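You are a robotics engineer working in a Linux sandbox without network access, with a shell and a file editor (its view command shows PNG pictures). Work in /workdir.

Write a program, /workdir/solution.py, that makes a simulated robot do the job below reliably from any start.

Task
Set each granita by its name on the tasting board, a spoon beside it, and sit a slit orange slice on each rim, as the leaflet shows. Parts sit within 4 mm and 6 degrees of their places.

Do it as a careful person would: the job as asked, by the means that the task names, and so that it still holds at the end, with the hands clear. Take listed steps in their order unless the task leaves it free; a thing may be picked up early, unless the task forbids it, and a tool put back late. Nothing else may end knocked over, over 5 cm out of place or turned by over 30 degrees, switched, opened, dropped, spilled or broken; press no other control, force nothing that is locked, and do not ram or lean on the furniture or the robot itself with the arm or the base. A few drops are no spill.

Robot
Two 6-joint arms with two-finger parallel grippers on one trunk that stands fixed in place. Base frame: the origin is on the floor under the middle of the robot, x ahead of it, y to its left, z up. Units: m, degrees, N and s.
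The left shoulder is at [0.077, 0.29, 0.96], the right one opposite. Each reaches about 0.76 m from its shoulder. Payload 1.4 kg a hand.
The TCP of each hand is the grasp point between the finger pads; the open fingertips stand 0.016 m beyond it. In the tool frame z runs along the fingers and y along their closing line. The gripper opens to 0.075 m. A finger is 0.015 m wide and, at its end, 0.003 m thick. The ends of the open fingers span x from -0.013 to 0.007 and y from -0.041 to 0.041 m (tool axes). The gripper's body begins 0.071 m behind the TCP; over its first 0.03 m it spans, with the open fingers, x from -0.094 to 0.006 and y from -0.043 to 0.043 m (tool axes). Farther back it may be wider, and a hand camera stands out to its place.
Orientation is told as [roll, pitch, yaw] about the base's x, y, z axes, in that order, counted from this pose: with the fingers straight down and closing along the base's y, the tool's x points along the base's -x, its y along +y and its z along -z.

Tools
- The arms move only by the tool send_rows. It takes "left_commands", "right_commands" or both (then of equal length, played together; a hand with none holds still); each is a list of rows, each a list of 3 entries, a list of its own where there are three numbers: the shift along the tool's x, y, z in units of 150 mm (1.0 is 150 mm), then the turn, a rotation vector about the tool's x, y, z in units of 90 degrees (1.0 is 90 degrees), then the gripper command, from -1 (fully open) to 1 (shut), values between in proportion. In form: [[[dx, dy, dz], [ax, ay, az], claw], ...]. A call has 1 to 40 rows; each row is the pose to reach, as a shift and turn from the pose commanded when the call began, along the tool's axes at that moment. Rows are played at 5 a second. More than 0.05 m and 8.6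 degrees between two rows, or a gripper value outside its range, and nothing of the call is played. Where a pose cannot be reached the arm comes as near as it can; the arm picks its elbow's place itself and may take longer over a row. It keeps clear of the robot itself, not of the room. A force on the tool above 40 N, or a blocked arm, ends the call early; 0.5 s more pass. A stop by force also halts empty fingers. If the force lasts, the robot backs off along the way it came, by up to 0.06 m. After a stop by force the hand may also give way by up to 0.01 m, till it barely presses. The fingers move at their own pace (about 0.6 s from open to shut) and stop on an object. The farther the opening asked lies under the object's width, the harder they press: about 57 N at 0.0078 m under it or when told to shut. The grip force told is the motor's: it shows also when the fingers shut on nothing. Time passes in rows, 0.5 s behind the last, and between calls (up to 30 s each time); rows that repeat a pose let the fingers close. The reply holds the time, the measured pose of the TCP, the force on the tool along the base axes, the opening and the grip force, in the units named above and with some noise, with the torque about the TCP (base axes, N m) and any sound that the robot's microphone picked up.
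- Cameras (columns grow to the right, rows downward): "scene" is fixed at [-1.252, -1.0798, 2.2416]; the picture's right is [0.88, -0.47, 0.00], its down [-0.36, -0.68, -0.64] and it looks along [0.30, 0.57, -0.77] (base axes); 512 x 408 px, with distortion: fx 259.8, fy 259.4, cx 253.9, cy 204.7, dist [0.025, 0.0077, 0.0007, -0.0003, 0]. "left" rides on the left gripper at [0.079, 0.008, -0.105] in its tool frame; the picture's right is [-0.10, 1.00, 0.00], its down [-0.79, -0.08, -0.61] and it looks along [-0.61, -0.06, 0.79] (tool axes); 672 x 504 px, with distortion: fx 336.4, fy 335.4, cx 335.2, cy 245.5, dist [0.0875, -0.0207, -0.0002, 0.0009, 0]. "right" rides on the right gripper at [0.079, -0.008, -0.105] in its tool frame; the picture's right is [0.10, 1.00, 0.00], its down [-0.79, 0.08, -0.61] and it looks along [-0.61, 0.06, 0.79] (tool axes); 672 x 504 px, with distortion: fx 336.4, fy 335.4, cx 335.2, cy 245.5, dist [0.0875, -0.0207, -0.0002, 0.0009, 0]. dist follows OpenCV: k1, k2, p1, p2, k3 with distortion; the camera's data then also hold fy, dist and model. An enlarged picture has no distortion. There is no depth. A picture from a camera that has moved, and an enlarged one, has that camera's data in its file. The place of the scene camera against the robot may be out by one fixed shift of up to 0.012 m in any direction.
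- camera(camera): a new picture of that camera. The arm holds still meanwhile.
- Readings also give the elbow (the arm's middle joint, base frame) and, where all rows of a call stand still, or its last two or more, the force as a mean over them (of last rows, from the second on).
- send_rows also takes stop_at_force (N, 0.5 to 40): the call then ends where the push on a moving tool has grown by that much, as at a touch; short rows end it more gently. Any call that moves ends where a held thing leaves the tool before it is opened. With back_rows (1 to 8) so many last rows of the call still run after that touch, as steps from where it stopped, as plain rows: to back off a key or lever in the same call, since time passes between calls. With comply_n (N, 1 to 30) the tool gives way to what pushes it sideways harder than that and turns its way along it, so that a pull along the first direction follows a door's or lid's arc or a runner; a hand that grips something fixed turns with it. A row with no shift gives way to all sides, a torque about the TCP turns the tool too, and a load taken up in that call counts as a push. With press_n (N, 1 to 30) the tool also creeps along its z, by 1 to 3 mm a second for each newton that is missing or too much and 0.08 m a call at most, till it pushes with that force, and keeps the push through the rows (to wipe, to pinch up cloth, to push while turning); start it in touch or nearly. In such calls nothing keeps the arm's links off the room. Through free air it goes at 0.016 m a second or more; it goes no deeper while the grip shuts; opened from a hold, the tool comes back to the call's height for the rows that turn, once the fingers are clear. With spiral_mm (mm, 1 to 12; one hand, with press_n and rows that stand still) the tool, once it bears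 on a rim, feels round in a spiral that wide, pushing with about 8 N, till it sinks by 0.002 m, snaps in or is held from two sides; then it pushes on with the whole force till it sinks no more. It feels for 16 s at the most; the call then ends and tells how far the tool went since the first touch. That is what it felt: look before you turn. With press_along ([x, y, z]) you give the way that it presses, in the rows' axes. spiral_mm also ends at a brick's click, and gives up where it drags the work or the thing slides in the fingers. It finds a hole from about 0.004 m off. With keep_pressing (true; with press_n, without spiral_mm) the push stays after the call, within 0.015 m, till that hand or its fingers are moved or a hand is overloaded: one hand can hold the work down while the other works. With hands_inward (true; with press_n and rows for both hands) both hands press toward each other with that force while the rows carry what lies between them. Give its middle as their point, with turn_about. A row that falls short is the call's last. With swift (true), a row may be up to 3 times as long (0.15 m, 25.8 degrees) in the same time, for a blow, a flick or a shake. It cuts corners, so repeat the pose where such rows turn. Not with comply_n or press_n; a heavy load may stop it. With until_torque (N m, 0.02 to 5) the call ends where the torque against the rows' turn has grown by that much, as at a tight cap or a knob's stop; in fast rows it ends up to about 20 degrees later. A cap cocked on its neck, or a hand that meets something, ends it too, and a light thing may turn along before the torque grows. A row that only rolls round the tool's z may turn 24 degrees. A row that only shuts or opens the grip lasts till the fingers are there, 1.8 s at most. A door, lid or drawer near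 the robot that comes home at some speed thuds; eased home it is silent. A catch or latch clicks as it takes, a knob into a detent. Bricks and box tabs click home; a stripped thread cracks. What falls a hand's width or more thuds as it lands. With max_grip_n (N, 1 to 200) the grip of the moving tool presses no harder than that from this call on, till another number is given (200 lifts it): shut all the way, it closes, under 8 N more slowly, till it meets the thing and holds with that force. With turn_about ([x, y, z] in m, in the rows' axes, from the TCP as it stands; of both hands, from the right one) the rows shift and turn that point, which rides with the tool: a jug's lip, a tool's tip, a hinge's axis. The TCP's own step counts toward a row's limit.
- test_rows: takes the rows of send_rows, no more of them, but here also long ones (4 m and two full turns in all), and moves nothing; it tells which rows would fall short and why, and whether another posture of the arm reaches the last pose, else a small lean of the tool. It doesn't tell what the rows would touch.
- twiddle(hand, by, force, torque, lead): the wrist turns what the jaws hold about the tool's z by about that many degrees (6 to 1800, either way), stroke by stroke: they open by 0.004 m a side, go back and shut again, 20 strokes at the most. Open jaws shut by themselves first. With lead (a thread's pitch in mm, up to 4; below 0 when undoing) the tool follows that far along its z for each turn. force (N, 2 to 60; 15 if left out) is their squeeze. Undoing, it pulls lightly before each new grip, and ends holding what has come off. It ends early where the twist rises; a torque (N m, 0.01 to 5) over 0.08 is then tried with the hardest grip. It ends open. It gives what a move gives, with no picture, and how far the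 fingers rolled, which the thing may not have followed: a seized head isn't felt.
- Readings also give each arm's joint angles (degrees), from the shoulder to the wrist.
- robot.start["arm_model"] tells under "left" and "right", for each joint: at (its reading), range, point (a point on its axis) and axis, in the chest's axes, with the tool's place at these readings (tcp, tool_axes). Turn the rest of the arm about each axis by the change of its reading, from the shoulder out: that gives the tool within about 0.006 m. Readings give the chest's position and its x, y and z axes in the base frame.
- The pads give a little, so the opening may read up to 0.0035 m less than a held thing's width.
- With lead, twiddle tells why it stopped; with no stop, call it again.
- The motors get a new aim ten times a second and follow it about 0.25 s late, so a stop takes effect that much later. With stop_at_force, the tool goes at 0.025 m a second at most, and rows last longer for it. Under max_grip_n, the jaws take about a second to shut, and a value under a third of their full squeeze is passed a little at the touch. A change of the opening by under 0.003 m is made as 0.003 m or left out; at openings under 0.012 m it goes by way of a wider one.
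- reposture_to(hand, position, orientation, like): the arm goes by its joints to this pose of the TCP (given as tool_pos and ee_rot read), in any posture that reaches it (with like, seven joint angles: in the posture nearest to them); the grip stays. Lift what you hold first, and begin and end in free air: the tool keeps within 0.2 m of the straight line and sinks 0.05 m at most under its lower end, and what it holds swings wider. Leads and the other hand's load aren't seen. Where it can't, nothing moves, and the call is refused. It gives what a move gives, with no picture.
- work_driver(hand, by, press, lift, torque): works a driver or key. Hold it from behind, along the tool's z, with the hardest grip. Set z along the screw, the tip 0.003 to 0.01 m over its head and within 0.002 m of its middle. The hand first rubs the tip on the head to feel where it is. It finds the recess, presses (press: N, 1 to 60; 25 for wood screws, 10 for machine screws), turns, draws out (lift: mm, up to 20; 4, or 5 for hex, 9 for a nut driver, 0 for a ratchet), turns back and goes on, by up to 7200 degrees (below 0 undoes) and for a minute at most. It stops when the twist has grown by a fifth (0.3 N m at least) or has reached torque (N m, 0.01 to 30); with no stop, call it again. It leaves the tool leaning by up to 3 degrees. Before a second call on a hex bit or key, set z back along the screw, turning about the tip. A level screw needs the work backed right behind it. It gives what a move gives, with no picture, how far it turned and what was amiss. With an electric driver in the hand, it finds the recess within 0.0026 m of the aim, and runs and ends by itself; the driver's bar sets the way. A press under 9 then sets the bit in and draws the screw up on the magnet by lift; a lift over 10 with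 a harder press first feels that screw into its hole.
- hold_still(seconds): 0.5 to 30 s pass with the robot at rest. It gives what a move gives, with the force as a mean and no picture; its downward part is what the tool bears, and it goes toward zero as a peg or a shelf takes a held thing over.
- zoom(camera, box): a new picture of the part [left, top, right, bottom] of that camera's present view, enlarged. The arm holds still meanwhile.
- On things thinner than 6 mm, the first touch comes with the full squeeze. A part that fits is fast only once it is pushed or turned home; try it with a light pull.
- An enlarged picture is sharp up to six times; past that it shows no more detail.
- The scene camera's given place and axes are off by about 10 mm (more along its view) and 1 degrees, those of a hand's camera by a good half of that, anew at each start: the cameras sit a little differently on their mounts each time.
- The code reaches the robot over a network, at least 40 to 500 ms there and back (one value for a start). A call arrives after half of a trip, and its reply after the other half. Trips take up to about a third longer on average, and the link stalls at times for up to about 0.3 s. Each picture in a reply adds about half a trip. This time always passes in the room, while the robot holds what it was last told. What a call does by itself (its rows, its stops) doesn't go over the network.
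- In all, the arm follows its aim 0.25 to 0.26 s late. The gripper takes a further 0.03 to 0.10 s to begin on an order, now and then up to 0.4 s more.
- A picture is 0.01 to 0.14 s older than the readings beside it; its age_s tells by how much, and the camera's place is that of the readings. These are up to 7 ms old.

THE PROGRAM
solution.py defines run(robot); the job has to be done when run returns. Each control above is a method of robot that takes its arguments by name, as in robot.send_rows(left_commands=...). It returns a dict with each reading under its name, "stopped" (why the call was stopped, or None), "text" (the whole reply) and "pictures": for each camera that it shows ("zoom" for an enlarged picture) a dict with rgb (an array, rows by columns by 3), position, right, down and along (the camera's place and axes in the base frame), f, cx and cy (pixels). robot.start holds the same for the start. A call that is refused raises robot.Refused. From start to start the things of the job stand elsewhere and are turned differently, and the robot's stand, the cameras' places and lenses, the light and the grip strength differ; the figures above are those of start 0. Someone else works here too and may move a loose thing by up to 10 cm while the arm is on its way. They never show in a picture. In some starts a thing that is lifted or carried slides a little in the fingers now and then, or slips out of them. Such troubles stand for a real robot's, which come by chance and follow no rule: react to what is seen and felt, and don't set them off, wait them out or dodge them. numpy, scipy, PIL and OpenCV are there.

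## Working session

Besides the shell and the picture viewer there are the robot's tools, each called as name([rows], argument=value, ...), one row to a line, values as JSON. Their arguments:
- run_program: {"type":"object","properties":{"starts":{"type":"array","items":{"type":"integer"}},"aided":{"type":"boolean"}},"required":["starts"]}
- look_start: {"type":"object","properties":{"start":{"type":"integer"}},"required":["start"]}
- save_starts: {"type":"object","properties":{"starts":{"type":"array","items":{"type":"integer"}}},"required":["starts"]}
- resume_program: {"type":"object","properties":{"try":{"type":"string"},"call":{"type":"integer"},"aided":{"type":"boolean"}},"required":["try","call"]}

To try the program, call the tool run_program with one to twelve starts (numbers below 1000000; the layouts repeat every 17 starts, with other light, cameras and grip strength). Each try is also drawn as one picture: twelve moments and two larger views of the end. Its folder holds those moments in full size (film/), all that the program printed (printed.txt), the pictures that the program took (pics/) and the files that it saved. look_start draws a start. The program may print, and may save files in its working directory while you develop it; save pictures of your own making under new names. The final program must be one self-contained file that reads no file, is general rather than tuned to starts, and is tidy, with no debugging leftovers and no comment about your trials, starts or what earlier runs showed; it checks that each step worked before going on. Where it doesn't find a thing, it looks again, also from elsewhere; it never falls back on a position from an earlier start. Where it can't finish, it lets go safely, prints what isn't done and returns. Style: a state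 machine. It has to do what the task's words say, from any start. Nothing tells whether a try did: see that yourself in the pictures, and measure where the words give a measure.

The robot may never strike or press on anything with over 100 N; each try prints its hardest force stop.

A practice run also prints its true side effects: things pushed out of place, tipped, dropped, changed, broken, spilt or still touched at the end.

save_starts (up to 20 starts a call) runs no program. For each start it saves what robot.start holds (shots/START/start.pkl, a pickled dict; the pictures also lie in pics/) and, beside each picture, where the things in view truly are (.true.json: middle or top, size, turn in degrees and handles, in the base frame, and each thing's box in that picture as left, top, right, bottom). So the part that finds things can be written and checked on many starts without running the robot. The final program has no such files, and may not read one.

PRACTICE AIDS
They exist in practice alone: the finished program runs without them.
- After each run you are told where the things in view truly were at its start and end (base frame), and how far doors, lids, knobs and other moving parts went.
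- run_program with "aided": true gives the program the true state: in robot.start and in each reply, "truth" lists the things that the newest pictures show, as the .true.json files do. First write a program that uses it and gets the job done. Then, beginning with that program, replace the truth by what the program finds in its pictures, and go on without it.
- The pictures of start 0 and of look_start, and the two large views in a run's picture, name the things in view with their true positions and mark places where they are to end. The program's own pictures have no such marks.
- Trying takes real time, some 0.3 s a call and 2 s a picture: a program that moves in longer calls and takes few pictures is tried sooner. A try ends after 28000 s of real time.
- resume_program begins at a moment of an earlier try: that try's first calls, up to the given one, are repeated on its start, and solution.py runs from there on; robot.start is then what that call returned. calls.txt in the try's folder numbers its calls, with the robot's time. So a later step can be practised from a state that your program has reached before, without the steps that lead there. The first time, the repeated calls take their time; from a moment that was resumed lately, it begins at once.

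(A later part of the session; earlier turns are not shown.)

```bash
cd /workdir && cat src/80_cell.py; cat dev/log.py
```

```text
# ---------------------------------------------------------------- looking round the table

# How far a thing may be from where it is expected, in its own axes (mm, degrees): at rest, and in the fingers.
AT_REST = {"spoon": [4, 4, 3, 4, 4, 3], "glass": [4, 4, 2.5, 2.5, 2.5, 0.01], "slice": [3, 3, 4, 6, 8, 4],
           "rail": [4, 4, 1, 0.3, 0.3, 3], "rest": [4, 4, 1, 0.3, 0.3, 3]}
IN_HAND = {"spoon": [3, 0.7, 2, 3, 5, 1.5], "glass": [3, 1.5, 2.5, 3, 3, 0.01], "slice": [2, 2, 1, 1.5, 1.5, 6]}
STRAY = [1.2, 1.2, 1.2, 0.25, 0.25, 0.25]   # what the arms' calibration leaves
MATCH = 0.5                                 # share of an outline that is found if the thing is there
LIKELY = {"glass": (0.28, 0.4), "rail": (0.4, 0.53), "rest": (0.4, 0.5), "spoon": (0.33, 0.48), "slice": (0.3, 0.55)}


class Cell:
    """The two arms and what is known of the table."""

    def __init__(self, robot):
        self.arms = [Arm(robot, hand) for hand in SIDE]
        self.lenses = {arm: robot.start["pictures"][arm.hand] for arm in self.arms}
        self.board, self.things, self.arm = None, [], None
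        self.chance = np.random.default_rng(0)

    def every(self, kind):
        return [thing for thing in self.things if thing.kind == kind]

    def obstacles(self, *but):
        leaflet = Thing("leaflet", self.board.pose @ shift(0, 0.095, TABLE - BOARD_TOP) @ rx(-10))
        return [Thing("robot", np.eye(4)), self.board, leaflet] + [thing for thing in self.things if thing not in but]

    def nearer_arm(self, point):
        return min(self.arms, key=lambda arm: np.linalg.norm(point - shoulder(arm.hand)) - 0.04 * (arm is self.arm))

    def travel(self, arm, q, room=22, but=None, **carrying):
        """Take an arm to a posture, once the other one is out of the way."""
        if self.arm not in (None, arm):
            self.travel(self.arm, parked(self.arm))
        self.arm, other = arm, self.arms[arm is self.arms[0]]
        resting = Thing("parked", move(shoulder(other.hand)) @ rz(parked(other)[0]))
        arm.sweep(route(arm, q, self.obstacles(but) + [resting], room, **carrying), 26 if carrying else 36)

    def look(self, points=None):
        """A view from where the hand is, enlarged on some points if they are given."""
        arm, box = self.arm, None
        if points is not None:
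            whole, rays = self.lenses[arm], carry(inv(arm.tool() @ arm.mount), points)
            size = np.array(whole["rgb"].shape[1::-1])
            uv = np.clip(lens(whole, rays), 0, size)
            half = size / 2 * max(1 / 6, whole["f"] * MM / rays[:, 2].mean() / 5.5, *(np.ptp(uv, axis=0) + 50) / size)
            if half[0] < 0.36 * size[0]:
                centre = np.clip((uv.min(axis=0) + uv.max(axis=0)) / 2, half, size - half)
                box = np.r_[centre - half, centre + half].astype(int).tolist()
        return View(arm, arm.picture(box)).mask_robot()

    def look_at(self, thing, *more):
        """An enlarged view of a thing, without what stands in front of it."""
        view = self.look(np.vstack([carry(one.pose, hull(one.kind)) for one in (thing, *more)]))
        eye, middle = view.camera()[:3, 3], thing.middle()
        return view.mask([carry(other.pose, hull(other.kind)) for other in self.every("glass") + self.every("slice")
                          if np.linalg.norm(other.middle() - eye) < np.linalg.norm(middle - eye)
                          and distance(middle, [other], 0) > 15])

    def face(self, arm, point, *wishes, **limits):
        """Bring an arm's camera to bear on a point; False if it cannot."""
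        q = viewpoint(arm, point, self.obstacles(), *wishes, **limits)
        if q is not None:
            self.travel(arm, q)
        return q is not None

    def inspect(self, thing, arm=None):
        """Measure a thing's pose from close by and two sides; False if it is not there."""
        arm, views = arm or self.nearer_arm(thing.middle()), []
        ahead = bearing(thing.middle() - shoulder(arm.hand))
        angles = [(58, ahead + 22), (32, ahead - 22)] if thing.kind == "glass" else [(65, ahead + 30), (45, ahead - 30)]
        if thing.kind == "slice" and not lies_flat(thing):
            angles = [(high, ahead + wrap(2 * (bearing(thing.pose[:3, axis]) - ahead)) / 2) for high, axis in ((65, 0), (35, 2))]
        for elevation, heading in angles + [(self.chance.uniform(40, 70), ahead + self.chance.uniform(-45, 45))]:
            if self.face(arm, thing.middle(), 0.23, elevation, heading):
                views.append(self.look_at(thing))
            if len(views) > 1:
                pose, fit = locate(EDGES[thing.kind], thing.pose, views, AT_REST[thing.kind])
                if fit.match > MATCH and fit.seen > 0.3:
                    thing.pose = pose
                    return True
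        return False

    def find_board(self, lift):
        """Sweep the room with each hand's camera, then look at the board from many postures to calibrate."""
        views = {arm: [] for arm in self.arms}
        for arm in self.arms:
            arm.reposture(parked(arm))
        for self.arm in self.arms:
            for swing in (20, -10, -35):
                self.arm.sweep(np.linspace(self.arm.joints(), [SIDE[self.arm.hand] * swing, 15, 66 - lift, 78, 0, 0], 8), 36)
                views[self.arm].append(self.look().mask_robot(14))
            self.arm.sweep(np.linspace(self.arm.joints(), parked(self.arm), 8), 36)
        sweeps = sum(views.values(), [])
        rough = spot_board(sweeps)
        if rough is None:
            raise Setback("the tasting board was not found")
        self.board = Thing("board", rough)
        for arm in self.arms:
            s, ahead = SIDE[arm.hand], bearing(rough[:3, 1])
            for x, y, reach, elevation, heading, roll in (
                    (30, 0, 0.42, 50, -20, 15), (140, 0, 0.3, 50, 0, 0), (140, -30, 0.32, 28, 5, 0),
                    (20, -20, 0.3, 35, -25, 0), (-60, -30, 0.32, 35, -20, 0), (60, -30, 0.3, 40, 15, -25),
                    (80, -90, 0.3, 70, None, -80), (80, -90, 0.3, 70, None, 80)):
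                if self.face(arm, carry(rough, [-s * x * MM, y * MM, 0]), reach, elevation,
                             None if heading is None else ahead + s * heading, s * roll, floor=SKYLINE + 0.015):
                    views[arm].append(self.look())
            fit_mount(arm, views[arm])
        close = [view for pair in itertools.zip_longest(*views.values()) for view in pair if view and view not in sweeps]
        self.board.pose, matched = calibrate(self.arms, close, rough)
        if any(sum(view.arm is arm for view in matched) < 5 for arm in self.arms):
            raise Setback("the arms could not be calibrated on the board")
        for arm in self.arms:
            arm.jaws(0.016)
        return matched

    def scan(self, jitter, hint=None):
        """Views of the table round the board, shifted by up to jitter mm, and of a spot where something was lost."""
        views = []
        for arm in sorted(self.arms, key=lambda arm: arm is not self.arm):
            if hint is not None and arm is self.nearer_arm(hint):
                for turn in (35, -35):
                    if self.face(arm, hint, 0.27, 60, bearing(hint - shoulder(arm.hand)) + turn, floor=SKYLINE + 0.015):
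                        views.append(self.look())
            for x, y in ((100, -20), (-150, -170), (0, -190), (200, -200), (390, -150), (390, 60)):
                dx, dy, de = self.chance.uniform(-jitter, jitter, 3)
                spot = carry(self.board.pose, [(dx - SIDE[arm.hand] * x) * MM, (y + dy) * MM, 0])
                if self.face(arm, spot, 0.32, 68 + de / 5, floor=SKYLINE + 0.015):
                    views.append(self.look())
        return views

    def admit(self, finds, count):
        """Add finds to the things known until there are so many of their kind; doubtful ones get a closer look."""
        doubts = 0
        for score, thing in finds:
            possible, sure = LIKELY[thing.kind]
            known = self.every(thing.kind)
            if len(known) >= count or score < possible or doubts > 3:
                break
            if any(same(thing, other) for other in known) or thing.kind == "glass" and not thing.flavour:
                continue
            doubts += score < sure
            self.things.append(thing)
            if score < sure and (not self.inspect(thing) or any(same(thing, other) for other in known)):
                self.things.remove(thing)

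    def identify(self, views):
        """Find in some views whatever of the job's things is not known."""
        for kind, count in (("glass", 4), ("rail", 1), ("rest", 1), ("spoon", 4)):
            if len(self.every(kind)) < count:
                self.admit(discover(kind, views, self.obstacles()), count)
        for rail in self.every("rail"):
            self.admit(slices_on(rail, views), 4)
        if len(self.every("slice")) < 4:
            self.admit(discover_slices(views, self.obstacles()), 4)


def parked(arm):
    return np.array([SIDE[arm.hand] * 30, -20, 100, 75, 0, 0])


def lies_flat(thing):
    return abs(thing.pose[2, 2]) > 0.7


def same(thing, other):
    return np.linalg.norm(thing.middle() - other.middle()) < 0.012 or bool(thing.flavour) and thing.flavour == other.flavour


import pickle,sys,time
np.set_printoptions(precision=1,suppress=True,linewidth=170)
LOG=dict(views=[],moves=[],truth={},calls=0,fits=[]); OUT=open('log.txt','w')
def say(*a): print(*a,file=OUT,flush=True)
CAL='offset gain droop wind_up base mount'.split()
def patch(owner,name):
    def deco(f):
        old=owner[name] if isinstance(owner,dict) else getattr(owner,name)
        new=functools.wraps(old)(lambda *a,**k:f(old,*a,**k))
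        owner.__setitem__(name,new) if isinstance(owner,dict) else setattr(owner,name,new)
    return deco
@patch(View,'__init__')
def _(old,s,arm,p):
    old(s,arm,p); s.n=len(LOG['views']); LOG['views'].append(dict(hand=arm.hand,p=dict(p,rgb=cv2.imencode('.png',p['rgb'])[1].ravel()),read=arm.read.copy(),aim=arm.aim.copy(),width=arm.width,tag=LOG.get('tag'),truth=dict(LOG['truth']),call=LOG['calls']))
@patch(Arm,'follow')
def _(old,s,path,learn=0.,urge=0.):
    b=s.joints(); r=old(s,path,learn,urge); LOG['moves'].append(dict(tag=LOG.get('tag'),hand=s.hand,before=b,goal=np.array(path[-1]),n=len(path),after=s.joints(),aim=s.aim.copy(),read=s.read.copy(),sag=s.sag.copy(),friction=s.friction.copy(),way=s.way.copy(),weight=s.weight,learn=learn,call=LOG['calls'])); return r
@patch(Arm,'settle')
def _(old,s,goal,*a,**k):
    P=k.get('point',np.eye(4)); A=k.get('axes',np.eye(4))[:3,:3]; n=LOG['calls']; e=gap(goal,s.tool()@P); r=old(s,goal,*a,**k); f=gap(goal,s.tool()@P)
    say('      ~',sys._getframe(3).f_code.co_name,e[:3]@A,'>',f[:3]@A,f[3:],LOG['calls']-n); return r
@patch(Arm,'grip')
def _(old,s,*a): old(s,*a); say('   grip w%.1f f%.1f'%(s.width/MM,s.squeeze))
NAME=dict(spoon='tasting spoon',glass='granita',slice='slit',rail='garnish rail',rest='spoon rest')
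def truth(n): return [t for t in LOG['truth'].values() if n in t['name']]
def rel(kind,P):
    B=JOB.board.pose; L=inv(B)@P; c=carry(L,[0,0,dict(spoon=.004,glass=.053,rail=.017,rest=.007).get(kind,0)])/MM
    s='%s yaw%.1f tilt%.1f'%(c,bearing(L[:3,0]),np.degrees(np.arccos(L[2,2])))+(' roll%.1f'%np.degrees(np.arcsin(L[2,0])))*(kind=='slice')
    if truth('tasting board') and kind in NAME:
        b=truth('tasting board')[0]; I=inv(move(b['centre'][:2]+[.768])@rz(b['yaw']))
        for t in sorted(truth(NAME[kind]),key=lambda t:np.linalg.norm(carry(I,t['centre'])/MM-c))[:1]: s+=' | true %s y%d t%d'%(carry(I,t['centre'])/MM,wrap(t['yaw']-b['yaw']+180*(kind=='spoon')),t['tilt'])
    return s
@patch(globals(),'locate')
def _(old,shape,guess,views,spread,*a,**k):
    P,f=old(shape,guess,views,spread,*a,**k); who=sys._getframe(2).f_code.co_name
    if who not in('discover','weigh_slice'):
        kind=([n for n in EDGES if EDGES[n] is shape]+['slice'])[0]; LOG['fits'].append(dict(who=who,kind=kind,guess=guess,pose=P,views=[v.n for v in views],spread=spread,match=f.match,free=[np.packbits(v.free) for v in views]))
        say('  ',who,kind,[v.n for v in views],'m%.2f s%.2f'%(f.match,f.seen),f.x[:6],rel(kind,P) if kind!='board' else '')
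    return P,f
@patch(Cell,'admit')
def _(old,s,finds,count):
    for sc,t in finds[:count+2]: say('    find',t.kind,t.flavour or '','%.2f'%sc,rel(t.kind,t.pose))
    old(s,finds,count)
for _n in 'survey take_stock choose pick transfer put check review recover finish'.split():
    @patch(Job,_n)
    def _(old,s,n=_n):
        LOG['tag']=n+' '+(s.thing.kind if s.thing else ''); t=time.process_time()
        say(f"[{LOG['calls']}]",LOG['tag'],*([s.names.get(s.place,'berth'),s.arm.hand] if n=='pick' else []))
        try: return old(s)
        except Exception as e: say('!!!',repr(e)); raise
        finally:
            if n=='check': say('   ==>',s.names.get(s.place,'berth'),'DONE' if s.place in s.done else 'not done')
            if n=='take_stock': say('    known',dict(collections.Counter(t.kind for t in s.things)),'cpu%.0f'%(time.process_time()-t))
class Spy:
    def __init__(s,r): s.r=r; s.start=r.start; s.Refused=r.Refused; s.note(r.start)
    def note(s,r):
        LOG['last']=r; new=r.get('truth') or []
        for t in new:
            one=not any(n in t['name'] for n in('tasting spoon','slice'))
            for k in [k for k,o in LOG['truth'].items() if o['name']==t['name'] and (one or np.linalg.norm(np.subtract(o['centre'],t['centre']))<.012)]:
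                if 'granita' not in t['name'] and one and np.linalg.norm(np.subtract(LOG['truth'][k]['centre'],t['centre']))>.002: say('   MOVED',t['name'],np.subtract(t['centre'],LOG['truth'][k]['centre'])/MM)
                del LOG['truth'][k]
        for t in new: LOG['truth'][(t['name'],*t['centre'])]=t
        for l in r.get('text','').split('\n'):
            if 'sound' in l.lower(): say('   SOUND',l[:150])
        return r
    def __getattr__(s,n):
        def f(**k): LOG['calls']+=1; return s.note(getattr(s.r,n)(**k))
        return f
def run(robot):
    global JOB
    robot=Spy(robot); JOB=c=Job(robot)
    try: c.run()
    finally: pickle.dump(dict(views=LOG['views'],moves=LOG['moves'],fits=LOG['fits'],start=robot.start,board=c.board and c.board.pose,cal={a.hand:{k:getattr(a,k) for k in CAL} for a in c.arms}),open('log.pkl','wb'))
```

```bash
cd /workdir && cat src/90_job.py; cat dev/lib.py dev/fake.py sv.py
```

```text
# ---------------------------------------------------------------- the job

STEPS = ("spoon", "glass", "slice")                                          # in the leaflet's order
SQUEEZE = {"spoon": (0.0, 25), "glass": (0.0, 30), "slice": (0.0285, 4)}     # opening asked, most force in N
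WEIGHT = {"spoon": 0.1, "glass": 1.8, "slice": 0.0}
TOLERANCE = {"spoon": (3.0, 4.0), "glass": (2.8, 2.5), "slice": (2.8, 4.0)}  # mm, degrees; the rest is for measuring
PATIENCE = 40                                                                # setbacks before giving up


def aligned(kind, pose, like):
    """Of the poses in which a thing looks the same, the one that is nearest to another."""
    turned = pose @ (rz(np.arange(0, 360, 0.25)) if kind == "glass" else GRIPS[kind].turns)
    return turned[np.linalg.norm(gap(like, turned)[:, 3:], axis=1).argmin()]


def sits_at(thing, place):
    miss = gap(place.pose(), aligned(thing.kind, thing.pose, place.pose()))
    return all(np.linalg.norm(miss.reshape(2, 3), axis=1) < TOLERANCE[thing.kind])


def squashed(axis, width):
    """A slice's outline when it is pressed to a width along one of its own axes."""
    give = np.clip(1 - width / MM / (2 * SLICE_RADIUS), 0, 0.25)
    return lambda eye: [(kind, lines - give * (lines @ axis)[..., None] * axis) for kind, lines in slice_edges(eye)]


class Job(Cell):
    """A state machine: each state does one step, checks it and returns the next state."""

    def __init__(self, robot):
        super().__init__(robot)
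        self.refused = robot.Refused
        self.places, self.names, self.done = [], {}, {}
        self.thing = self.place = self.origin = self.hint = None
        self.hold = None    # pose in the tool's axes of the thing in the fingers
        self.setbacks, self.searches, self.handled = 0, 0, collections.Counter()

    def run(self):
        state = self.survey
        while state:
            try:
                state = state()
            except (Setback, self.refused) as setback:
                print("Setback:", setback)
                self.setbacks += 1
                if state == self.finish:
                    state = self.report
                else:
                    state = self.recover if self.setbacks < (PATIENCE if self.places else 4) else self.finish

    # ------------------------------------------------------------ states

    def survey(self):
        """Find the board, calibrate on it and read which granita goes where."""
        views = self.find_board(8 * self.setbacks)
        flavours = read_names(self.board.pose, views)
        if flavours is None:
            raise Setback("the names on the board could not be read")
        for k, flavour in enumerate(flavours):
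            recess = Place("glass", self.board, recess_pose(k), flavour)
            for place in (Place("spoon", self.board, slot_pose(k)), recess, Place("slice", Thing("glass", recess.pose()), ON_RIM)):
                self.places.append(place)
                self.names[place] = f"the {flavour} {place.kind}"
        return self.take_stock

    def take_stock(self):
        """Look over the table afresh for everything that is not yet in its place."""
        views = self.scan(60 * bool(self.things or self.searches), self.hint)
        self.things, self.hint = list(self.done.values()), None
        self.identify(views)
        return self.choose

    def choose(self):
        """Pick the next move of the leaflet's earliest unfinished step."""
        wanting = [place for place in self.places if place not in self.done]
        if not wanting:
            return self.review
        kind = min((place.kind for place in wanting), key=STEPS.index)
        loose = [thing for thing in self.every(kind) if thing not in self.done.values()]
        choice = loose and next_move(self.arms, loose, [place for place in wanting if place.kind == kind],
                                     self.berths(kind, loose), self.obstacles(), self.whim)
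        if not choice:
            self.searches += 1
            return self.take_stock if self.searches < 5 else self.finish
        self.thing, self.place, arm = choice
        self.hint = self.thing.middle()
        if not self.inspect(self.thing, arm):
            raise Setback(f"a {kind} is not where it was seen")
        return self.check if sits_at(self.thing, self.place) else self.pick

    def pick(self):
        """Take hold of the chosen thing and lift it."""
        arm, thing, grips = self.arm, self.thing, GRIPS[self.thing.kind]
        at_start, turns = grip_costs(arm, grips, thing.pose, self.obstacles(thing))
        costs = at_start + grip_costs(arm, grips, self.place.pose(), self.obstacles(thing))[0] + grips.costs + self.whim(thing)
        self.handled[thing.kind] += 1
        if not np.isfinite(costs.min()):
            return self.choose
        grip, thing.pose = grips.poses[costs.argmin()], thing.pose @ turns[costs.argmin()]
        arm.jaws(self.widest(thing.pose @ grip))
        self.travel(arm, arm.solve(backed_off(thing.pose @ grip, grips.approach)))
        self.edge(thing.pose @ grip, [grips.approach])
        pose, fit = locate(EDGES[thing.kind], thing.pose, [self.look_at(thing)], STRAY)
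        if fit.seen > 0.3:
            if fit.match < MATCH - 0.1:
                raise Setback(f"a {thing.kind} is not where it was seen")
            thing.pose = pose
        self.edge(thing.pose @ grip, [0.4 * grips.approach, 0])
        self.origin = Place(thing.kind, self.board, inv(self.board.pose) @ thing.pose)
        self.hold = inv(arm.tool()) @ thing.pose
        arm.grip(*SQUEEZE[thing.kind])
        if not self.feels_load():
            raise Setback(f"the fingers missed a {thing.kind}")
        arm.weight, arm.load_at = WEIGHT[thing.kind], move(thing.middle(self.hold))
        for share in (0.3, 0.65, 1) if thing.kind == "slice" else (1,):
            self.steer(shift(0, 0, share * grips.lift) @ self.origin.pose(), (1.5, 1.5, 2.5), tries=3)
        self.look_in_hand()
        return self.transfer

    def transfer(self):
        """Carry the thing to just above its place."""
        arm, thing, grips = self.arm, self.thing, GRIPS[self.thing.kind]
        ends = self.place.pose() @ grips.turns
        q = arm.solve(np.array([ends, shift(0, 0, grips.lift) @ ends]) @ inv(self.hold))
        room = clearance(arm, q[0], grips.opening, self.obstacles(thing))
        costs = strain(arm, q).max(axis=0) + 3 * np.exp(-room / 2)
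        if costs.min() > 40:
            raise Setback(f"a {thing.kind} cannot be set down the way it is held")
        self.travel(arm, q[1, costs.argmin()], 14, thing, load=carry(self.hold, hull(thing.kind)), level=thing.kind == "glass")
        return self.put

    def put(self):
        """Sight the thing against its place, lower it home and let go."""
        thing, support = self.thing, self.place.support
        end = aligned(thing.kind, self.place.pose(), self.arm.tool() @ self.hold)
        local, above = inv(support.pose) @ end, shift(0, 0, 0.023 if thing.kind == "slice" else 0.014)
        for _ in range(3):
            self.steer(above @ end, (1, 1, 2))
            pose, fit = locate(EDGES[support.kind], support.pose, [self.look_in_hand(support)], STRAY)
            end = (pose if fit.match > MATCH else support.pose) @ local
            if np.abs(gap(thing.pose, above @ end)).max() < 4:
                break
        {"spoon": self.lay, "glass": self.seat, "slice": self.hang}[thing.kind](end)
        thing.pose = support.pose @ local
        self.let_go()
        self.hint = thing.middle()
        if not self.inspect(thing, self.arm):
            raise Setback(f"a {thing.kind} is not where it was put")
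        return self.check

    def check(self):
        """Tick off a thing that sits at its own place; any other is taken up again."""
        self.hint = None
        if self.place in self.places and self.place.flavour == self.thing.flavour and sits_at(self.thing, self.place):
            self.done[self.place], self.thing.pose, self.searches = self.thing, self.place.pose(), 0
            self.handled[self.thing.kind] = 0
        return self.choose if max(self.handled.values(), default=0) < 12 else self.finish

    def review(self):
        """Look at everything once more, in case later work has disturbed it."""
        for k in range(0, len(self.places), 3):
            spoon, glass, slice_ = setting = [self.done[place] for place in self.places[k:k + 3]]
            views = []
            for turn in (20, -15):
                if self.face(self.nearer_arm(glass.middle()), glass.middle(), 0.27, 55, bearing(spoon.pose[:3, 0]) + turn):
                    views.append(self.look_at(glass, spoon, slice_))
            for place, thing in zip(self.places[k:], setting):
                thing.pose, fit = locate(EDGES[thing.kind], thing.pose, views, np.divide(AT_REST[thing.kind], 2))
                if fit.match < MATCH or not sits_at(thing, place):
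                    thing.pose = place.pose()
                    if not self.inspect(thing) or not sits_at(thing, place):
                        del self.done[place]
        self.setbacks += 1
        return self.choose if len(self.done) < len(self.places) and self.setbacks < PATIENCE else self.finish

    def recover(self):
        """After a setback: go on with or put back what is still held; else clear the hand and look again."""
        if not self.places:
            return self.survey
        if self.hold is not None and self.feels_load() and self.place is not self.origin:
            self.place = self.origin
            self.look_in_hand()
            return self.transfer
        self.clear_hand()
        return self.take_stock

    def finish(self):
        if self.places:
            self.clear_hand()
            self.travel(self.arm, parked(self.arm))
        return self.report

    def report(self):
        missing = [self.names[place] for place in self.places if place not in self.done] if self.places else ["everything"]
        print("Not done: " + ", ".join(missing) if missing else "The tasting board is set.")

    # ------------------------------------------------------------ helpers of the states

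    def berths(self, kind, loose):
        """Spots where a thing can be set down to be gripped anew, besides the free places of its kind."""
        if kind == "spoon":
            return [Place(kind, rest, shift(x * MM, 0, 0.009) @ rz(90)) for rest in self.every("rest") for x in range(-60, 61, 30)]
        if kind == "glass":
            return []
        flat = [Thing("table", move(thing.middle())) for thing in loose if lies_flat(thing)]
        flat += [Thing("table", rest.pose @ shift(0, -0.006, 0.0065)) for rest in self.every("rest") if flat]
        return ([Place(kind, place.support, rz(turn) @ ON_RIM) for place in self.places[2::3] for turn in (-30, 35, 70)]
                + [Place(kind, self.board, inv(self.board.pose) @ spot.pose @ rz(turn)) for spot in flat for turn in range(0, 360, 45)])

    def whim(self, thing):
        """Random costs for the grips, so that a kind of thing that keeps failing is not taken the same way again."""
        return self.chance.uniform(0, 0.7 * max(0, self.handled[thing.kind] - 1), len(GRIPS[thing.kind].costs))

    def widest(self, tool):
        """How far the fingers can open round the thing in hand without crowding others."""
        openings = GRIPS[self.thing.kind].opening + np.array([6, 4, 2, 0]) * MM
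        rooms = [clearance(self.arm, self.arm.solve(tool[None]), opening, self.obstacles(self.thing))[0] for opening in openings]
        return openings[-1] if self.thing.kind == "glass" else openings[np.argmax(np.array(rooms) >= min(2, rooms[-1] - 0.2))]

    def edge(self, tool, distances):
        """Move the open fingers along their way to or from a grip, keeping them centred on the thing."""
        axes = np.eye(4)
        axes[:3, 1], axes[:3, 2] = tool[:3, 1], backed_off(tool, 1)[:3, 3] - tool[:3, 3]
        axes[:3, 0] = np.cross(axes[:3, 1], axes[:3, 2])
        for far in distances:
            self.arm.glide(backed_off(tool, far))
            self.arm.settle(backed_off(tool, far), (1.5, 0.8, 2.5) if far else (1, 0.8, 0.8), axes=axes)

    def steer(self, pose, within, point=np.eye(4), **options):
        """Move the held thing until a frame on it is at a pose, within so many mm."""
        self.arm.glide(pose @ inv(self.hold @ point))
        self.arm.settle(pose, within, point=self.hold @ point, **options)

    def feels_load(self):
        return self.arm.width > 0.0015 and self.arm.squeeze > 0.8

    def look_in_hand(self, *more):
        """Measure how the thing sits in the fingers; returns the view, with the thing left out of account."""
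        arm, thing = self.arm, self.thing
        thing.pose = arm.tool() @ self.hold
        view = self.look_at(thing, *more)
        shape = squashed(self.hold[1, :3], arm.width) if thing.kind == "slice" else EDGES[thing.kind]
        pose, fit = locate(shape, arm.tool() @ self.hold, [view], IN_HAND[thing.kind])
        if fit.match < MATCH and fit.seen > 0.3:
            raise Setback(f"a {thing.kind} is not seen in the fingers")
        thing.pose, self.hold = pose, inv(arm.tool()) @ pose
        return view.mask([carry(pose, hull(thing.kind))] * (thing.kind != "spoon"))

    def lay(self, end):
        self.steer(shift(0, 0, 0.007) @ end, (0.8, 0.8, 2))
        self.steer(shift(0, 0, -0.001) @ end, (1, 1, 1.8), tries=3)

    def seat(self, end):
        """The recess is barely wider than the foot, so its near edge is dipped in and drawn to the wall first."""
        toe, dip = shift(-FOOT_RADIUS * MM, 0, 0), ry(-6)
        self.steer(end @ toe @ shift(0.003, 0, 0.008) @ dip, (1.2, 0.5, 1.5), toe, axes=end)
        self.steer(end @ toe @ shift(0.003, 0, 0.001) @ dip, (1.5, 0.6, 1.0), toe, axes=end, tries=5)
        self.steer(end @ toe @ shift(-0.002, 0, 0.001) @ dip, (1.6, 1.0, 1.2), toe, axes=end, tries=3)
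        self.arm.weight /= 3
        self.arm.glide(end @ toe @ shift(-0.002, 0, 0) @ inv(self.hold @ toe), learn=0)

    def hang(self, end):
        for height, play in ((0.021, 0.6), (0.013, 0.7), (0.006, 0.9)):
            self.steer(shift(0, 0, height) @ end, (play, 2, 1), axes=end, tries=4)
        self.steer(end, (1, 0.9, 0.9), axes=end, tries=4)

    def let_go(self):
        arm, far = self.arm, GRIPS[self.thing.kind].approach
        arm.weight, self.hold = 0.0, None
        arm.jaws(self.widest(arm.tool()), 3)
        arm.sag = np.clip(arm.sag, -0.3, 0.1)
        self.edge(arm.tool(), [0.4 * far, far])

    def clear_hand(self):
        """If the fingers may hold something, lower it till it is nearly down, and open them."""
        if self.hold is not None:
            self.thing.pose = self.arm.tool() @ self.hold
            self.hint = self.thing.middle() * [1, 1, 0] + BOARD_TOP * UP
            drops = shift(0, 0, -np.arange(0, 0.2, 0.002)) @ self.arm.tool()
            q = self.arm.solve(drops)
            room = clearance(self.arm, q, self.arm.width, self.obstacles(self.thing), carry(self.hold, hull(self.thing.kind)))
            self.hold = None
            if self.feels_load():
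                self.arm.glide(drops[np.argmax((room < 0) | (self.arm.spare(q).min(axis=1) < 1))])
            self.let_go()


def run(robot):
    Job(robot).run()
import os;os.environ["OPENBLAS_NUM_THREADS"]="1"
import glob,pickle,json,sys,time
for _f in sorted(glob.glob('/workdir/src/*.py')): exec(compile(open(_f).read(),_f,'exec'))
np.set_printoptions(precision=2,suppress=True,linewidth=170)
STARTS=[1,2,3,5,6,7,9,10,11,12,14,15]
def data(st): return pickle.load(open(f'/workdir/runs/008_start{st}/log.pkl','rb'))
def grid(ims,cols,name='m.png',sc=1):
    ims=[cv2.resize(i,None,fx=sc,fy=sc,interpolation=cv2.INTER_AREA if sc<1 else cv2.INTER_CUBIC) for i in ims]
    H=max(i.shape[0] for i in ims);W=max(i.shape[1] for i in ims)
    ims=[np.pad(i if i.ndim==3 else np.dstack([i]*3),((0,H-i.shape[0]),(0,W-i.shape[1]),(0,0))) for i in ims]
    while len(ims)%cols: ims.append(ims[0]*0)
    cv2.imwrite('/workdir/'+name,np.vstack([np.hstack(ims[i:i+cols]) for i in range(0,len(ims),cols)])[:,:,::-1])

class _R: pass
def load(st):
    out,truth,log,start=data(st); r=_R(); r.start=start; arms={h:Arm(r,h) for h in SIDE}; V=[]
    for o in out:
        a=arms[o['hand']]; a.read,a.aim,a.width=o['read'],o['aim'],o['width']; v=View(a,o['p']); v.tag=o['tag']; v.hand=a.hand; V.append(v)
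    return arms,V,lambda n:[t for t in truth if n in t['name']]
def draw(v,shape,T,col=(0,255,0),im=None):
    im=v.picture['rgb'].copy() if im is None else im
    for k,L in shape(inv(T)[:3,3]):
        r=carry(T,L[:,0])
        for p,ok in zip(lens(v.picture,r),v.shows(r)): cv2.circle(im,tuple((p*16).astype(int).tolist()),14,col if ok else (0,0,255),-1,cv2.LINE_AA,4)
    return im

def loadc(st):
    arms,V,get=load(st); cal,B=pickle.load(open(f'/workdir/dev/c{st}.pkl','rb'))
    for h,a in arms.items(): a.__dict__.update(cal[h])
    for v in V: v.mask_robot()
    t=get('board')[0]; W=B@inv(move(t['centre'][:2]+[.768])@rz(t['yaw']))
    return arms,V,get,B,W
def run_log(name):
    L=pickle.load(open(glob.glob(f'/workdir/runs/{name}*/log.pkl')[0] if '_' not in name else f'/workdir/runs/{name}/log.pkl','rb')); r=_R(); r.start=L['start']; arms={h:Arm(r,h) for h in SIDE}
    for h,a in arms.items(): a.__dict__.update(L['cal'][h])
    def view(i):
        o=L['views'][i]; a=arms[o['hand']]; a.read,a.aim,a.width=o['read'],o['aim'],o['width']; p=dict(o['p'])
        if p['rgb'].ndim<3: p['rgb']=cv2.imdecode(p['rgb'],1)
        v=View(a,p).mask_robot(); v.tag=o['tag']; v.o=o; return v
    return L,arms,view
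def show(view,idx,cols=3,sc=.66):
    ims=[]
    for i in idx:
        v=view(i); im=np.ascontiguousarray(v.picture['rgb'][::-1,::-1]); cv2.putText(im,f'{i} {v.tag}',(5,22),0,.8,(0,255,255),2); ims.append(im)
    grid(ims,cols,sc=sc)
if os.path.exists('/workdir/m.png'): os.remove('/workdir/m.png')
def tw(L,v):
    tb=[t for t in v.o['truth'].values() if 'tasting board' in t['name']][0]
    return L['board']@inv(move(tb['centre'][:2]+[.768])@rz(tb['yaw']))
# kinematic stand-in: dry-runs planning and routes on the layouts
exec(open('dev/lib.py').read())
LAY=pickle.load(open('dev/layouts.pkl','rb'))
class Fake:
    class Refused(Exception): pass
    def __init__(s,st):
        s.start=pickle.load(open(f'shots/{st}/start.pkl','rb')); s.q={h:Arm(s,h).read for h in SIDE}; s.c={}; s.n=0; s.rows=0; s.p=0; s.w={h:.075 for h in SIDE}
    def rep(s):
        r={'stopped':None};s.n+=1
        for h,q in s.q.items():
            T=forward(h,q);g=SIDE[h]
            r[h+'_joint angles']=[-g*q[0],q[1],0,q[2],q[3],90+g*q[4],g*q[5]];r[h+'_tool_pos']=T[:3,3];r[h+'_ee_rot']=Rotation.from_matrix((T@DOWN)[:3,:3]).as_euler('xyz',degrees=True);r[h+'_gripper_width']=max(.003,s.w[h]);r[h+'_finger_force']=5
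        return r
    def reposture_to(s,hand,position,orientation,like):
        s.q[hand]=inverse(hand,move(position)@rz(orientation[2])@ry(orientation[1])@rx(orientation[0])@DOWN);s.c[hand]=s.q[hand].copy();return s.rep()
    def send_rows(s,left_commands=None,right_commands=None,**k):
        h='left' if left_commands else 'right';rows=left_commands or right_commands;T=forward(h,s.c[h]);last=np.eye(4);s.rows+=len(rows)
        assert len(rows)<=40
        for r in rows:
            v=twist(np.r_[np.array(r[0])*150,np.array(r[1])*90]);d=gap(last,v);assert np.linalg.norm(d[:3])<50 and np.linalg.norm(d[3:])<8.6,d;last=v
            s.c[h]=inverse(h,T@v);a=s.arms[h];c=s.c[h]-(a.aim_for(s.q[h],0)-a.sag-s.q[h]);s.q[h]=np.clip(s.q[h],c-FRICTION,c+FRICTION);s.w[h]=(1-r[2])*.0375
        return s.rep()
def pic(s,box=None): s.robot.p+=1; return s.robot.start['pictures'][s.hand]
Arm.picture=pic
locate=lambda shape,guess,views,*a,**k:(guess,Fit(0,0,.9,.9))
read_names=lambda b,v:list(FLAVOURS)
fit_mount=lambda a,v:None
calibrate=lambda a,v,b:(b,v)
spot_board=lambda v:T[0].pose
def ident(s,v): s.things=T[1:]
Cell.identify=ident
_tr=Cell.travel
def tr(s,arm,q,room=22,but=None,**k):
    t=time.time(); _tr(s,arm,q,room,but,**k)
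    if time.time()-t>3: O.append('slow%.0f'%(time.time()-t))
Cell.travel=tr
_f=Cell.face
def face(s,*a,**k):
    r=_f(s,*a,**k)
    if not r: O.append('noview')
    return r
Cell.face=face
_put=Job.put
def put(s): O.append(s.thing.kind[:2]+(str(s.places.index(s.place)//3) if s.place in s.places else 'b')+s.arm.hand[0]); return _put(s)
Job.put=put
for st in map(int,sys.argv[1:]):
    t0=time.time();T=[Thing(*t) for t in LAY[st]];O=[];r=Fake(st);j=Job(r);r.arms={a.hand:a for a in j.arms};j.run()
    print(st,*O,'calls',r.n,'rows',r.rows,'pics',r.p,'%.0fs'%(time.time()-t0),flush=True)
exec(open('/workdir/dev/lib.py').read())
L,arms,view=run_log(sys.argv[1])
if len(sys.argv)==2: print([(i,o['tag']) for i,o in enumerate(L['views']) if o['tag']!='cal'])
else: show(view,list(map(int,sys.argv[4:])),int(sys.argv[2]),float(sys.argv[3]))
```

```bash
cd /workdir && ls runs/014_start17 && grep -n "slice" runs/014_start17/log.txt | head -5; awk '/^\[16[4-9][0-9]\]/{f=1} f' runs/014_start17/log.txt | cut -c1-200 | head -120
```

```text
calls.txt
film
film.png
log.pkl
log.txt
pics
printed.txt
solution.py
21:    find slice  0.75 [-213.8 -148.2   10.7] yaw73.5 tilt86.6 roll-0.7 | true [-212. -151.   13.] y164 t90
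22:    find slice  0.72 [-109.8 -178.3   11.8] yaw-105.7 tilt90.1 roll-0.0 | true [-108. -180.   13.] y164 t90
23:    find slice  0.72 [-144.4 -168.7   11.7] yaw-106.0 tilt91.2 roll-0.1 | true [-143. -170.   13.] y164 t90
24:    find slice  0.70 [-179.3 -158.6   11.3] yaw-106.0 tilt92.2 roll-0.1 | true [-177. -160.   13.] y164 t90
25:    find slice  0.34 [ 547.1 -169.2   30.2] yaw-164.4 tilt22.9 roll21.2 | true [-108. -180.   13.] y164 t90
[1651] choose glass
   inspect glass [321, 322] m0.60 s1.00 [-1.5  0.3  0.7 -0.5  0.4 -0. ] [149.1  19.5  48.9] yaw89.8 tilt0.3 | true [149.  18.  49.] y-164 t0
[1659] check glass
   ==> the coffee glass DONE
[1659] choose glass
   inspect slice [323, 324] m0.66 s1.00 [-0.4 -0.   0.5  0.9 -0.2 -0.2] [-212.7 -150.6   10.9] yaw-107.1 tilt89.5 roll1.5 | true [-213. -152.   13.] y164 t90
[1665] pick slice the passion fruit slice left
      ~ pick [-1.3 -0.1 -1.1] > [-1.3 -0.1 -1.1] [ 0.2  0.  -1.1] 0
   pick slice [325] m0.51 s0.99 [ 1.6  0.9 -1.5 -0.   0.   0. ] [-213.7 -148.6   11.8] yaw73.0 tilt90.5 roll-1.5 | true [-213. -152.   13.] y164 t90
      ~ pick [-3.4 -4.  -1.4] > [-0.2  0.8 -1.6] [0.3 0.3 0.3] 5
      ~ pick [-0.3  0.9 -0.1] > [ 0.1  0.6 -0.4] [0.2 0.1 0. ] 3
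!!! Setback('the left arm was stopped: stopped in row 4 (left hand): the held thing left the tool; the commanded pose is now the measured one')
[1683] recover slice
   look_in_hand slice [326] m0.55 s0.59 [-0.1  0.2  0.3  0.4 -0.4  4.7] [-214.6 -147.1   12.7] yaw72.8 tilt90.8 roll3.3 | true [-211. -151.   13.] y-98 t90
[1684] transfer slice
!!! Setback('the left arm has no free way')
[1684] recover slice
   MOVED garnish rail [ 3. -1.  0.]
      ~ let_go [ 2.3  2.5 -1.1] > [-1.2 -0.  -0.4] [-0.3 -0.1  0.1] 2
      ~ let_go [ 0.8  1.6 -0.2] > [ 0.1  0.1 -0.1] [ 0.2 -0.4 -0.1] 2
[1692] take_stock slice
    find rail  0.53 [-162.1 -160.4    0.1] yaw161.3 tilt0.2 | true [-161. -162.   -1.] y-18 t0
    find rail  0.42 [-141.3 -167.3    0.9] yaw161.4 tilt0.2 | true [-161. -162.   -1.] y-18 t0
    find rail  0.38 [-178.7 -154.5    1.1] yaw161.4 tilt0.5 | true [-161. -162.   -1.] y-18 t0
    find rest  0.72 [ 124.3 -177.5   -9.7] yaw-6.5 tilt0.2 | true [ 123. -176.  -11.] y-6 t0
    find rest  0.30 [30.4 22.2 -9.8] yaw-89.7 tilt0.5 | true [ 123. -176.  -11.] y-6 t0
    find rest  0.28 [ 44.6  10.8 -11.7] yaw89.8 tilt0.4 | true [ 123. -176.  -11.] y-6 t0
    find slice  0.78 [-210.2 -143.2   11.4] yaw-105.1 tilt88.6 roll-1.1 | true [-210. -147.   13.] y72 t90
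    find slice  0.77 [-142.9 -165.7   11.5] yaw-108.1 tilt90.3 roll-0.0 | true [-143. -168.   13.] y-108 t90
    find slice  0.75 [-177.1 -154.2   11.1] yaw-107.9 tilt91.2 roll0.0 | true [-177. -157.   13.] y-108 t90
    find slice  0.75 [-109.1 -177.2   11.7] yaw-109.7 tilt92.1 roll-0.0 | true [-109. -180.   13.] y-108 t90
    known {'spoon': 4, 'glass': 4, 'rail': 1, 'rest': 1, 'slice': 4} cpu18
[1724] choose slice
   inspect slice [341, 342] m0.71 s1.00 [ 1.6  0.6  0.1  2.2 -0.4  1.5] [-210.7 -144.7   11.9] yaw-105.5 tilt90.8 roll0.4 | true [-210. -147.   13.] y72 t90
[1731] pick slice the passion fruit slice left
      ~ pick [ 0.5 -0.1 -0.6] > [ 0.5 -0.1 -0.6] [-0.2  0.1  0.2] 0
   pick slice [343] m0.60 s0.87 [ 1.  -0.8 -0.7  0.   0.  -0. ] [-211.1 -143.6   11.1] yaw74.5 tilt89.2 roll-0.4 | true [-210. -147.   13.] y72 t90
      ~ pick [0.1 2.2 0.5] > [ 0.7 -0.1  0.3] [ 0.1 -0.1  0.2] 3
      ~ pick [-0.9 -0.6 -0.7] > [-0.9 -0.6 -0.7] [ 0.  -0.3  0.3] 0
   MOVED garnish rail [ 4. -2.  0.]
!!! Setback('the left arm was stopped: stopped in row 4 (left hand): the held thing left the tool; the commanded pose is now the measured one')
[1744] recover slice
      ~ let_go [1.3 1.5 0.3] > [-0.3  0.1  0.5] [-0.  -0.3 -0.3] 2
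      ~ let_go [ 0.3 -2.  -1.3] > [-0.6 -0.4 -0.7] [-0.1 -0.2 -0.2] 3
[1752] take_stock slice
    find rail  0.58 [649.6  -4.8  -3.3] yaw89.6 tilt0.2 | true [-159. -158.   -1.] y-22 t0
    find rail  0.52 [-160.1 -155.9    0.6] yaw157.6 tilt0.2 | true [-159. -158.   -1.] y-22 t0
    find rail  0.48 [704.9  60.8   0.3] yaw179.4 tilt0.2 | true [-159. -158.   -1.] y-22 t0
    find rest  0.66 [ 123.5 -177.4   -9.4] yaw-6.4 tilt0.2 | true [ 123. -176.  -11.] y-6 t0
    find rest  0.55 [708.2  37.6 -10.3] yaw179.5 tilt0.1 | true [ 123. -176.  -11.] y-6 t0
    find rest  0.43 [682.9 -70.  -11.9] yaw-1.1 tilt0.3 | true [ 123. -176.  -11.] y-6 t0
    find slice  0.78 [-173.9 -148.2   10.5] yaw67.8 tilt89.0 roll0.0 | true [-174. -151.   13.] y-112 t90
    find slice  0.74 [-107.8 -176.2   11.4] yaw65.6 tilt87.9 roll0.1 | true [-108. -179.   13.] y68 t90
    find slice  0.73 [-140.6 -161.5    9.3] yaw-112.2 tilt90.1 roll-0.0 | true [-141. -165.   13.] y-112 t90
    find slice  0.59 [-205.2 -132.9   10.8] yaw66.5 tilt89.3 roll0.0 | true [-206. -138.   13.] y-110 t90
    known {'spoon': 4, 'glass': 4, 'rail': 1, 'rest': 1, 'slice': 4} cpu18
[1785] choose slice
   inspect slice [358, 359] m0.62 s1.00 [-0.1  1.4 -1.8  5.5  0.2  0.3] [-109.6 -175.6   12.7] yaw65.8 tilt93.4 roll0.4 | true [-108. -179.   13.] y68 t90
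[1791] pick slice the mint slice right
   MOVED garnish rail [ 2. -1.  0.]
      ~ pick [ -1.9  -7.4 -10.6] > [ 2.9 -3.5  2. ] [ 0.8 -0.9  0.1] 7
   pick slice [360] m0.62 s1.00 [ 3.7 -0.6  0.9 -0.   0.   0. ] [-107.3 -172.6   12.1] yaw65.8 tilt93.4 roll0.4 | true [-105. -175.   13.] y-110 t90
      ~ pick [ 0.1 -5.7 -3.6] > [ 0.2 -0.3 -1.3] [ 0.5 -0.4  0.1] 5
      ~ pick [-2.7 -0.9 -4.4] > [ 0.3 -0.3 -0.6] [-0.2 -0.8 -0.8] 6
   MOVED garnish rail [2. 0. 0.]
!!! Setback('the right arm was stopped: stopped in row 4 (right hand): the held thing left the tool; the commanded pose is now the measured one')
[1817] recover slice
      ~ let_go [-2.1  1.7 -0.4] > [ 1.1 -0.3  1.2] [-0.1 -0.1 -0.2] 3
      ~ let_go [-0.6 -0.3 -1.2] > [-0.6 -0.3 -1.2] [0.2 0.1 0.1] 0
[1823] take_stock slice
    find rail  0.66 [-158.2 -151.6    0.7] yaw160.1 tilt0.5 | true [-158. -154.   -1.] y-19 t0
    find rail  0.52 [615.1 -25.9  -0.9] yaw90.5 tilt0.3 | true [-158. -154.   -1.] y-19 t0
    find rail  0.47 [654.9  -4.4  -1.5] yaw89.8 tilt0.5 | true [-158. -154.   -1.] y-19 t0
    find rest  0.76 [ 123.6 -177.3  -10.8] yaw-6.5 tilt0.4 | true [ 123. -176.  -11.] y-6 t0
    find rest  0.49 [627.5 -17.7 -10.7] yaw-89.9 tilt0.3 | true [ 123. -176.  -11.] y-6 t0
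    find rest  0.45 [675.9 -17.4 -11.2] yaw-90.5 tilt0.1 | true [ 123. -176.  -11.] y-6 t0
    find slice  0.80 [-141.2 -158.8   12.4] yaw-110.0 tilt88.4 roll0.6 | true [-140. -161.   13.] y71 t90
    find slice  0.80 [-174.8 -146.4   12. ] yaw-109.8 tilt88.2 roll0.6 | true [-174. -149.   13.] y71 t90
    find slice  0.64 [-207.8 -134.8   12.1] yaw-113.4 tilt84.9 roll0.8 | true [-206. -137.   13.] y-107 t90
    find slice  0.59 [-107.  -172.6   12.4] yaw-108.4 tilt87.3 roll0.5 | true [-106. -173.   13.] y-104 t90
    known {'spoon': 4, 'glass': 4, 'rail': 1, 'rest': 1, 'slice': 4} cpu16
[1856] choose slice
   inspect slice [375, 376] m0.42 s1.00 [-1.1  0.8  0.6  0.3 -1.4  0.3] [-107.2 -171.4   13.2] yaw-109.8 tilt87.6 roll0.9 | true [-106. -173.   13.] y-104 t90
   inspect slice [375, 376, 377] m0.46 s1.00 [ 0.2 -0.2  0.8  0.2 -2.  -6.4] [-107.9 -172.6   12.3] yaw-110.7 tilt87.4 roll-5.8 | true [-106. -173.   13.] y-104 t90
!!! Setback('a slice is not where it was seen')
[1865] recover slice
[1865] take_stock slice
    find rail  0.66 [-159.2 -152.5    1.3] yaw160.1 tilt0.1 | true [-158. -154.   -1.] y-19 t0
    find rail  0.55 [703.1 -58.3  -2.1] yaw179.9 tilt0.1 | true [-158. -154.   -1.] y-19 t0
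    find rail  0.51 [675.4 -78.   -2.7] yaw179.5 tilt0.3 | true [-158. -154.   -1.] y-19 t0
    find rest  0.75 [ 123.  -176.7   -9.8] yaw-6.4 tilt0.1 | true [ 123. -176.  -11.] y-6 t0
    find rest  0.48 [683.6 -67.6 -11.6] yaw-0.6 tilt0.4 | true [ 123. -176.  -11.] y-6 t0
    find rest  0.44 [680.8  16.3 -10.2] yaw-0.3 tilt0.2 | true [ 123. -176.  -11.] y-6 t0
    find slice  0.67 [-174.7 -146.3   12.9] yaw-109.4 tilt88.9 roll0.2 | true [-174. -149.   13.] y71 t90
    find slice  0.60 [-141.3 -158.3   12.7] yaw-110.2 tilt90.1 roll0.2 | true [-140. -161.   13.] y71 t90
    find slice  0.58 [-207.9 -134.6   12.6] yaw-111.5 tilt86.5 roll0.9 | true [-206. -137.   13.] y-107 t90
    find slice  0.54 [-108.2 -172.3   11.1] yaw-112.1 tilt87.3 roll0.2 | true [-106. -173.   13.] y-104 t90
   inspect slice [392, 393] m0.42 s0.81 [-1.3 -1.4 -1.   2.   1.3  0.1] [-106.9 -171.4    9.7] yaw-110.7 tilt89.3 roll0.3 | true [-106. -173.   13.] y-104 t90
   inspect slice [392, 393, 394] m0.46 s0.88 [-1.1 -0.2 -1.   1.3  1.1 -0.2] [-106.9 -171.6   10.9] yaw-111.0 tilt88.7 roll-0.0 | true [-106. -173.   13.] y-104 t90
    find slice  0.81 [-175.1 -145.6   11.3] yaw-109.6 tilt88.6 roll0.0 | true [-174. -149.   13.] y71 t90
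    find slice  0.52 [-105.9 -168.3   15.3] yaw-105.4 tilt91.6 roll0.1 | true [-106. -173.   13.] y-104 t90
    find slice  0.46 [-207.3 -134.    10.9] yaw-106.0 tilt68.5 roll-1.6 | true [-206. -137.   13.] y-107 t90
    find slice  0.38 [-144.5 -160.4   12.3] yaw-103.6 tilt80.9 roll3.6 | true [-140. -161.   13.] y71 t90
   inspect slice [395, 396] m0.45 s0.87 [ 1.7 -3.2  0.6 -2.6 -2.7 -1.2] [-106.9 -169.8   12. ] yaw-108.1 tilt88.9 roll-1.2 | true [-106. -173.   13.] y-104 t90
   inspect slice [395, 396, 397] m0.42 s0.89 [ 0.9 -2.5  0.3 -0.3 -2.9 -0.3] [-106.3 -169.1   12.8] yaw-108.3 tilt91.3 roll-0.3 | true [-106. -173.   13.] y-104 t90
    known {'spoon': 4, 'glass': 4, 'rail': 1, 'rest': 1, 'slice': 3} cpu16
[1909] choose slice
   inspect slice [398, 399] m0.41 s1.00 [-2.6  1.6  0.4  3.   1.3  2.7] [-207.2 -132.    14.1] yaw-110.1 tilt89.5 roll3.5 | true [-206. -137.   13.] y-107 t90
   inspect slice [398, 399, 400] m0.44 s1.00 [ 0.6 -1.1  0.7  1.7  0.1 -2.2] [-208.8 -134.9   11.5] yaw-111.5 tilt88.2 roll-1.3 | true [-206. -137.   13.] y-107 t90
!!! Setback('a slice is not where it was seen')
[1917] recover slice
[1917] take_stock slice
    find rail  0.59 [-160.6 -152.4   -0.1] yaw160.3 tilt0.1 | true [-158. -154.   -1.] y-19 t0
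    find rail  0.55 [672.8 -80.1  -1.1] yaw179.7 tilt0.1 | true [-158. -154.   -1.] y-19 t0
    find rail  0.38 [585.6 274.    0.9] yaw179.4 tilt0.2 | true [-158. -154.   -1.] y-19 t0
    find rest  0.76 [ 123.4 -177.4  -10.6] yaw-6.5 tilt0.5 | true [ 123. -176.  -11.] y-6 t0
    find rest  0.34 [ 128.9 -128.4  -10.1] yaw173.5 tilt0.3 | true [ 123. -176.  -11.] y-6 t0
    find rest  0.34 [575.7 252.7 -10.5] yaw-0.4 tilt0.2 | true [ 123. -176.  -11.] y-6 t0
    find slice  0.71 [-141.  -157.6   10.1] yaw-109.6 tilt89.5 roll0.1 | true [-140. -161.   13.] y71 t90
    find slice  0.66 [-174.5 -145.2    9.7] yaw-110.0 tilt91.1 roll0.2 | true [-174. -149.   13.] y71 t90
```

```bash
cd /workdir && sed -n 1665,1720p runs/014_start17/calls.txt | cut -c1-260
```

```text
1665 3391.6 s zoom
1666 3393.1 s send_rows
1667 3399.0 s send_rows
1668 3403.2 s send_rows
1669 3406.4 s send_rows
1670 3408.6 s send_rows
1671 3408.8 s zoom
1672 3411.1 s send_rows
1673 3412.6 s send_rows
1674 3414.2 s send_rows
1675 3415.7 s send_rows
1676 3417.2 s send_rows
1677 3418.8 s send_rows
1678 3420.6 s send_rows
1679 3422.2 s send_rows
1680 3423.7 s send_rows
1681 3425.3 s send_rows
1682 3426.2 s send_rows
1683 3428.3 s send_rows
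1684 3428.6 s zoom
1685 3434.1 s send_rows
1686 3435.7 s send_rows
1687 3437.6 s send_rows
1688 3439.2 s send_rows
1689 3440.8 s send_rows
1690 3443.0 s send_rows
1691 3444.6 s send_rows
1692 3446.1 s send_rows
1693 3451.6 s send_rows
1694 3454.3 s send_rows
1695 3454.6 s camera
1696 3459.9 s send_rows
1697 3460.1 s camera
1698 3464.1 s send_rows
1699 3464.3 s camera
1700 3467.6 s send_rows
1701 3467.8 s camera
1702 3471.0 s send_rows
1703 3471.2 s camera
1704 3474.1 s send_rows
1705 3474.3 s camera
1706 3477.3 s send_rows
1707 3477.5 s camera
1708 3480.3 s send_rows
1709 3480.5 s camera
1710 3484.2 s send_rows
1711 3486.5 s send_rows
1712 3490.1 s send_rows
1713 3492.4 s send_rows
1714 3492.7 s camera
1715 3496.2 s send_rows
1716 3496.4 s camera
1717 3500.0 s send_rows
1718 3500.2 s camera
1719 3504.2 s send_rows
1720 3504.4 s camera
```

```bash
cd /workdir && python3 sv.py 014 3 0.8 323 324 325 326 341 342 343 358 360 375 376 398
```

```text
(no output)
```

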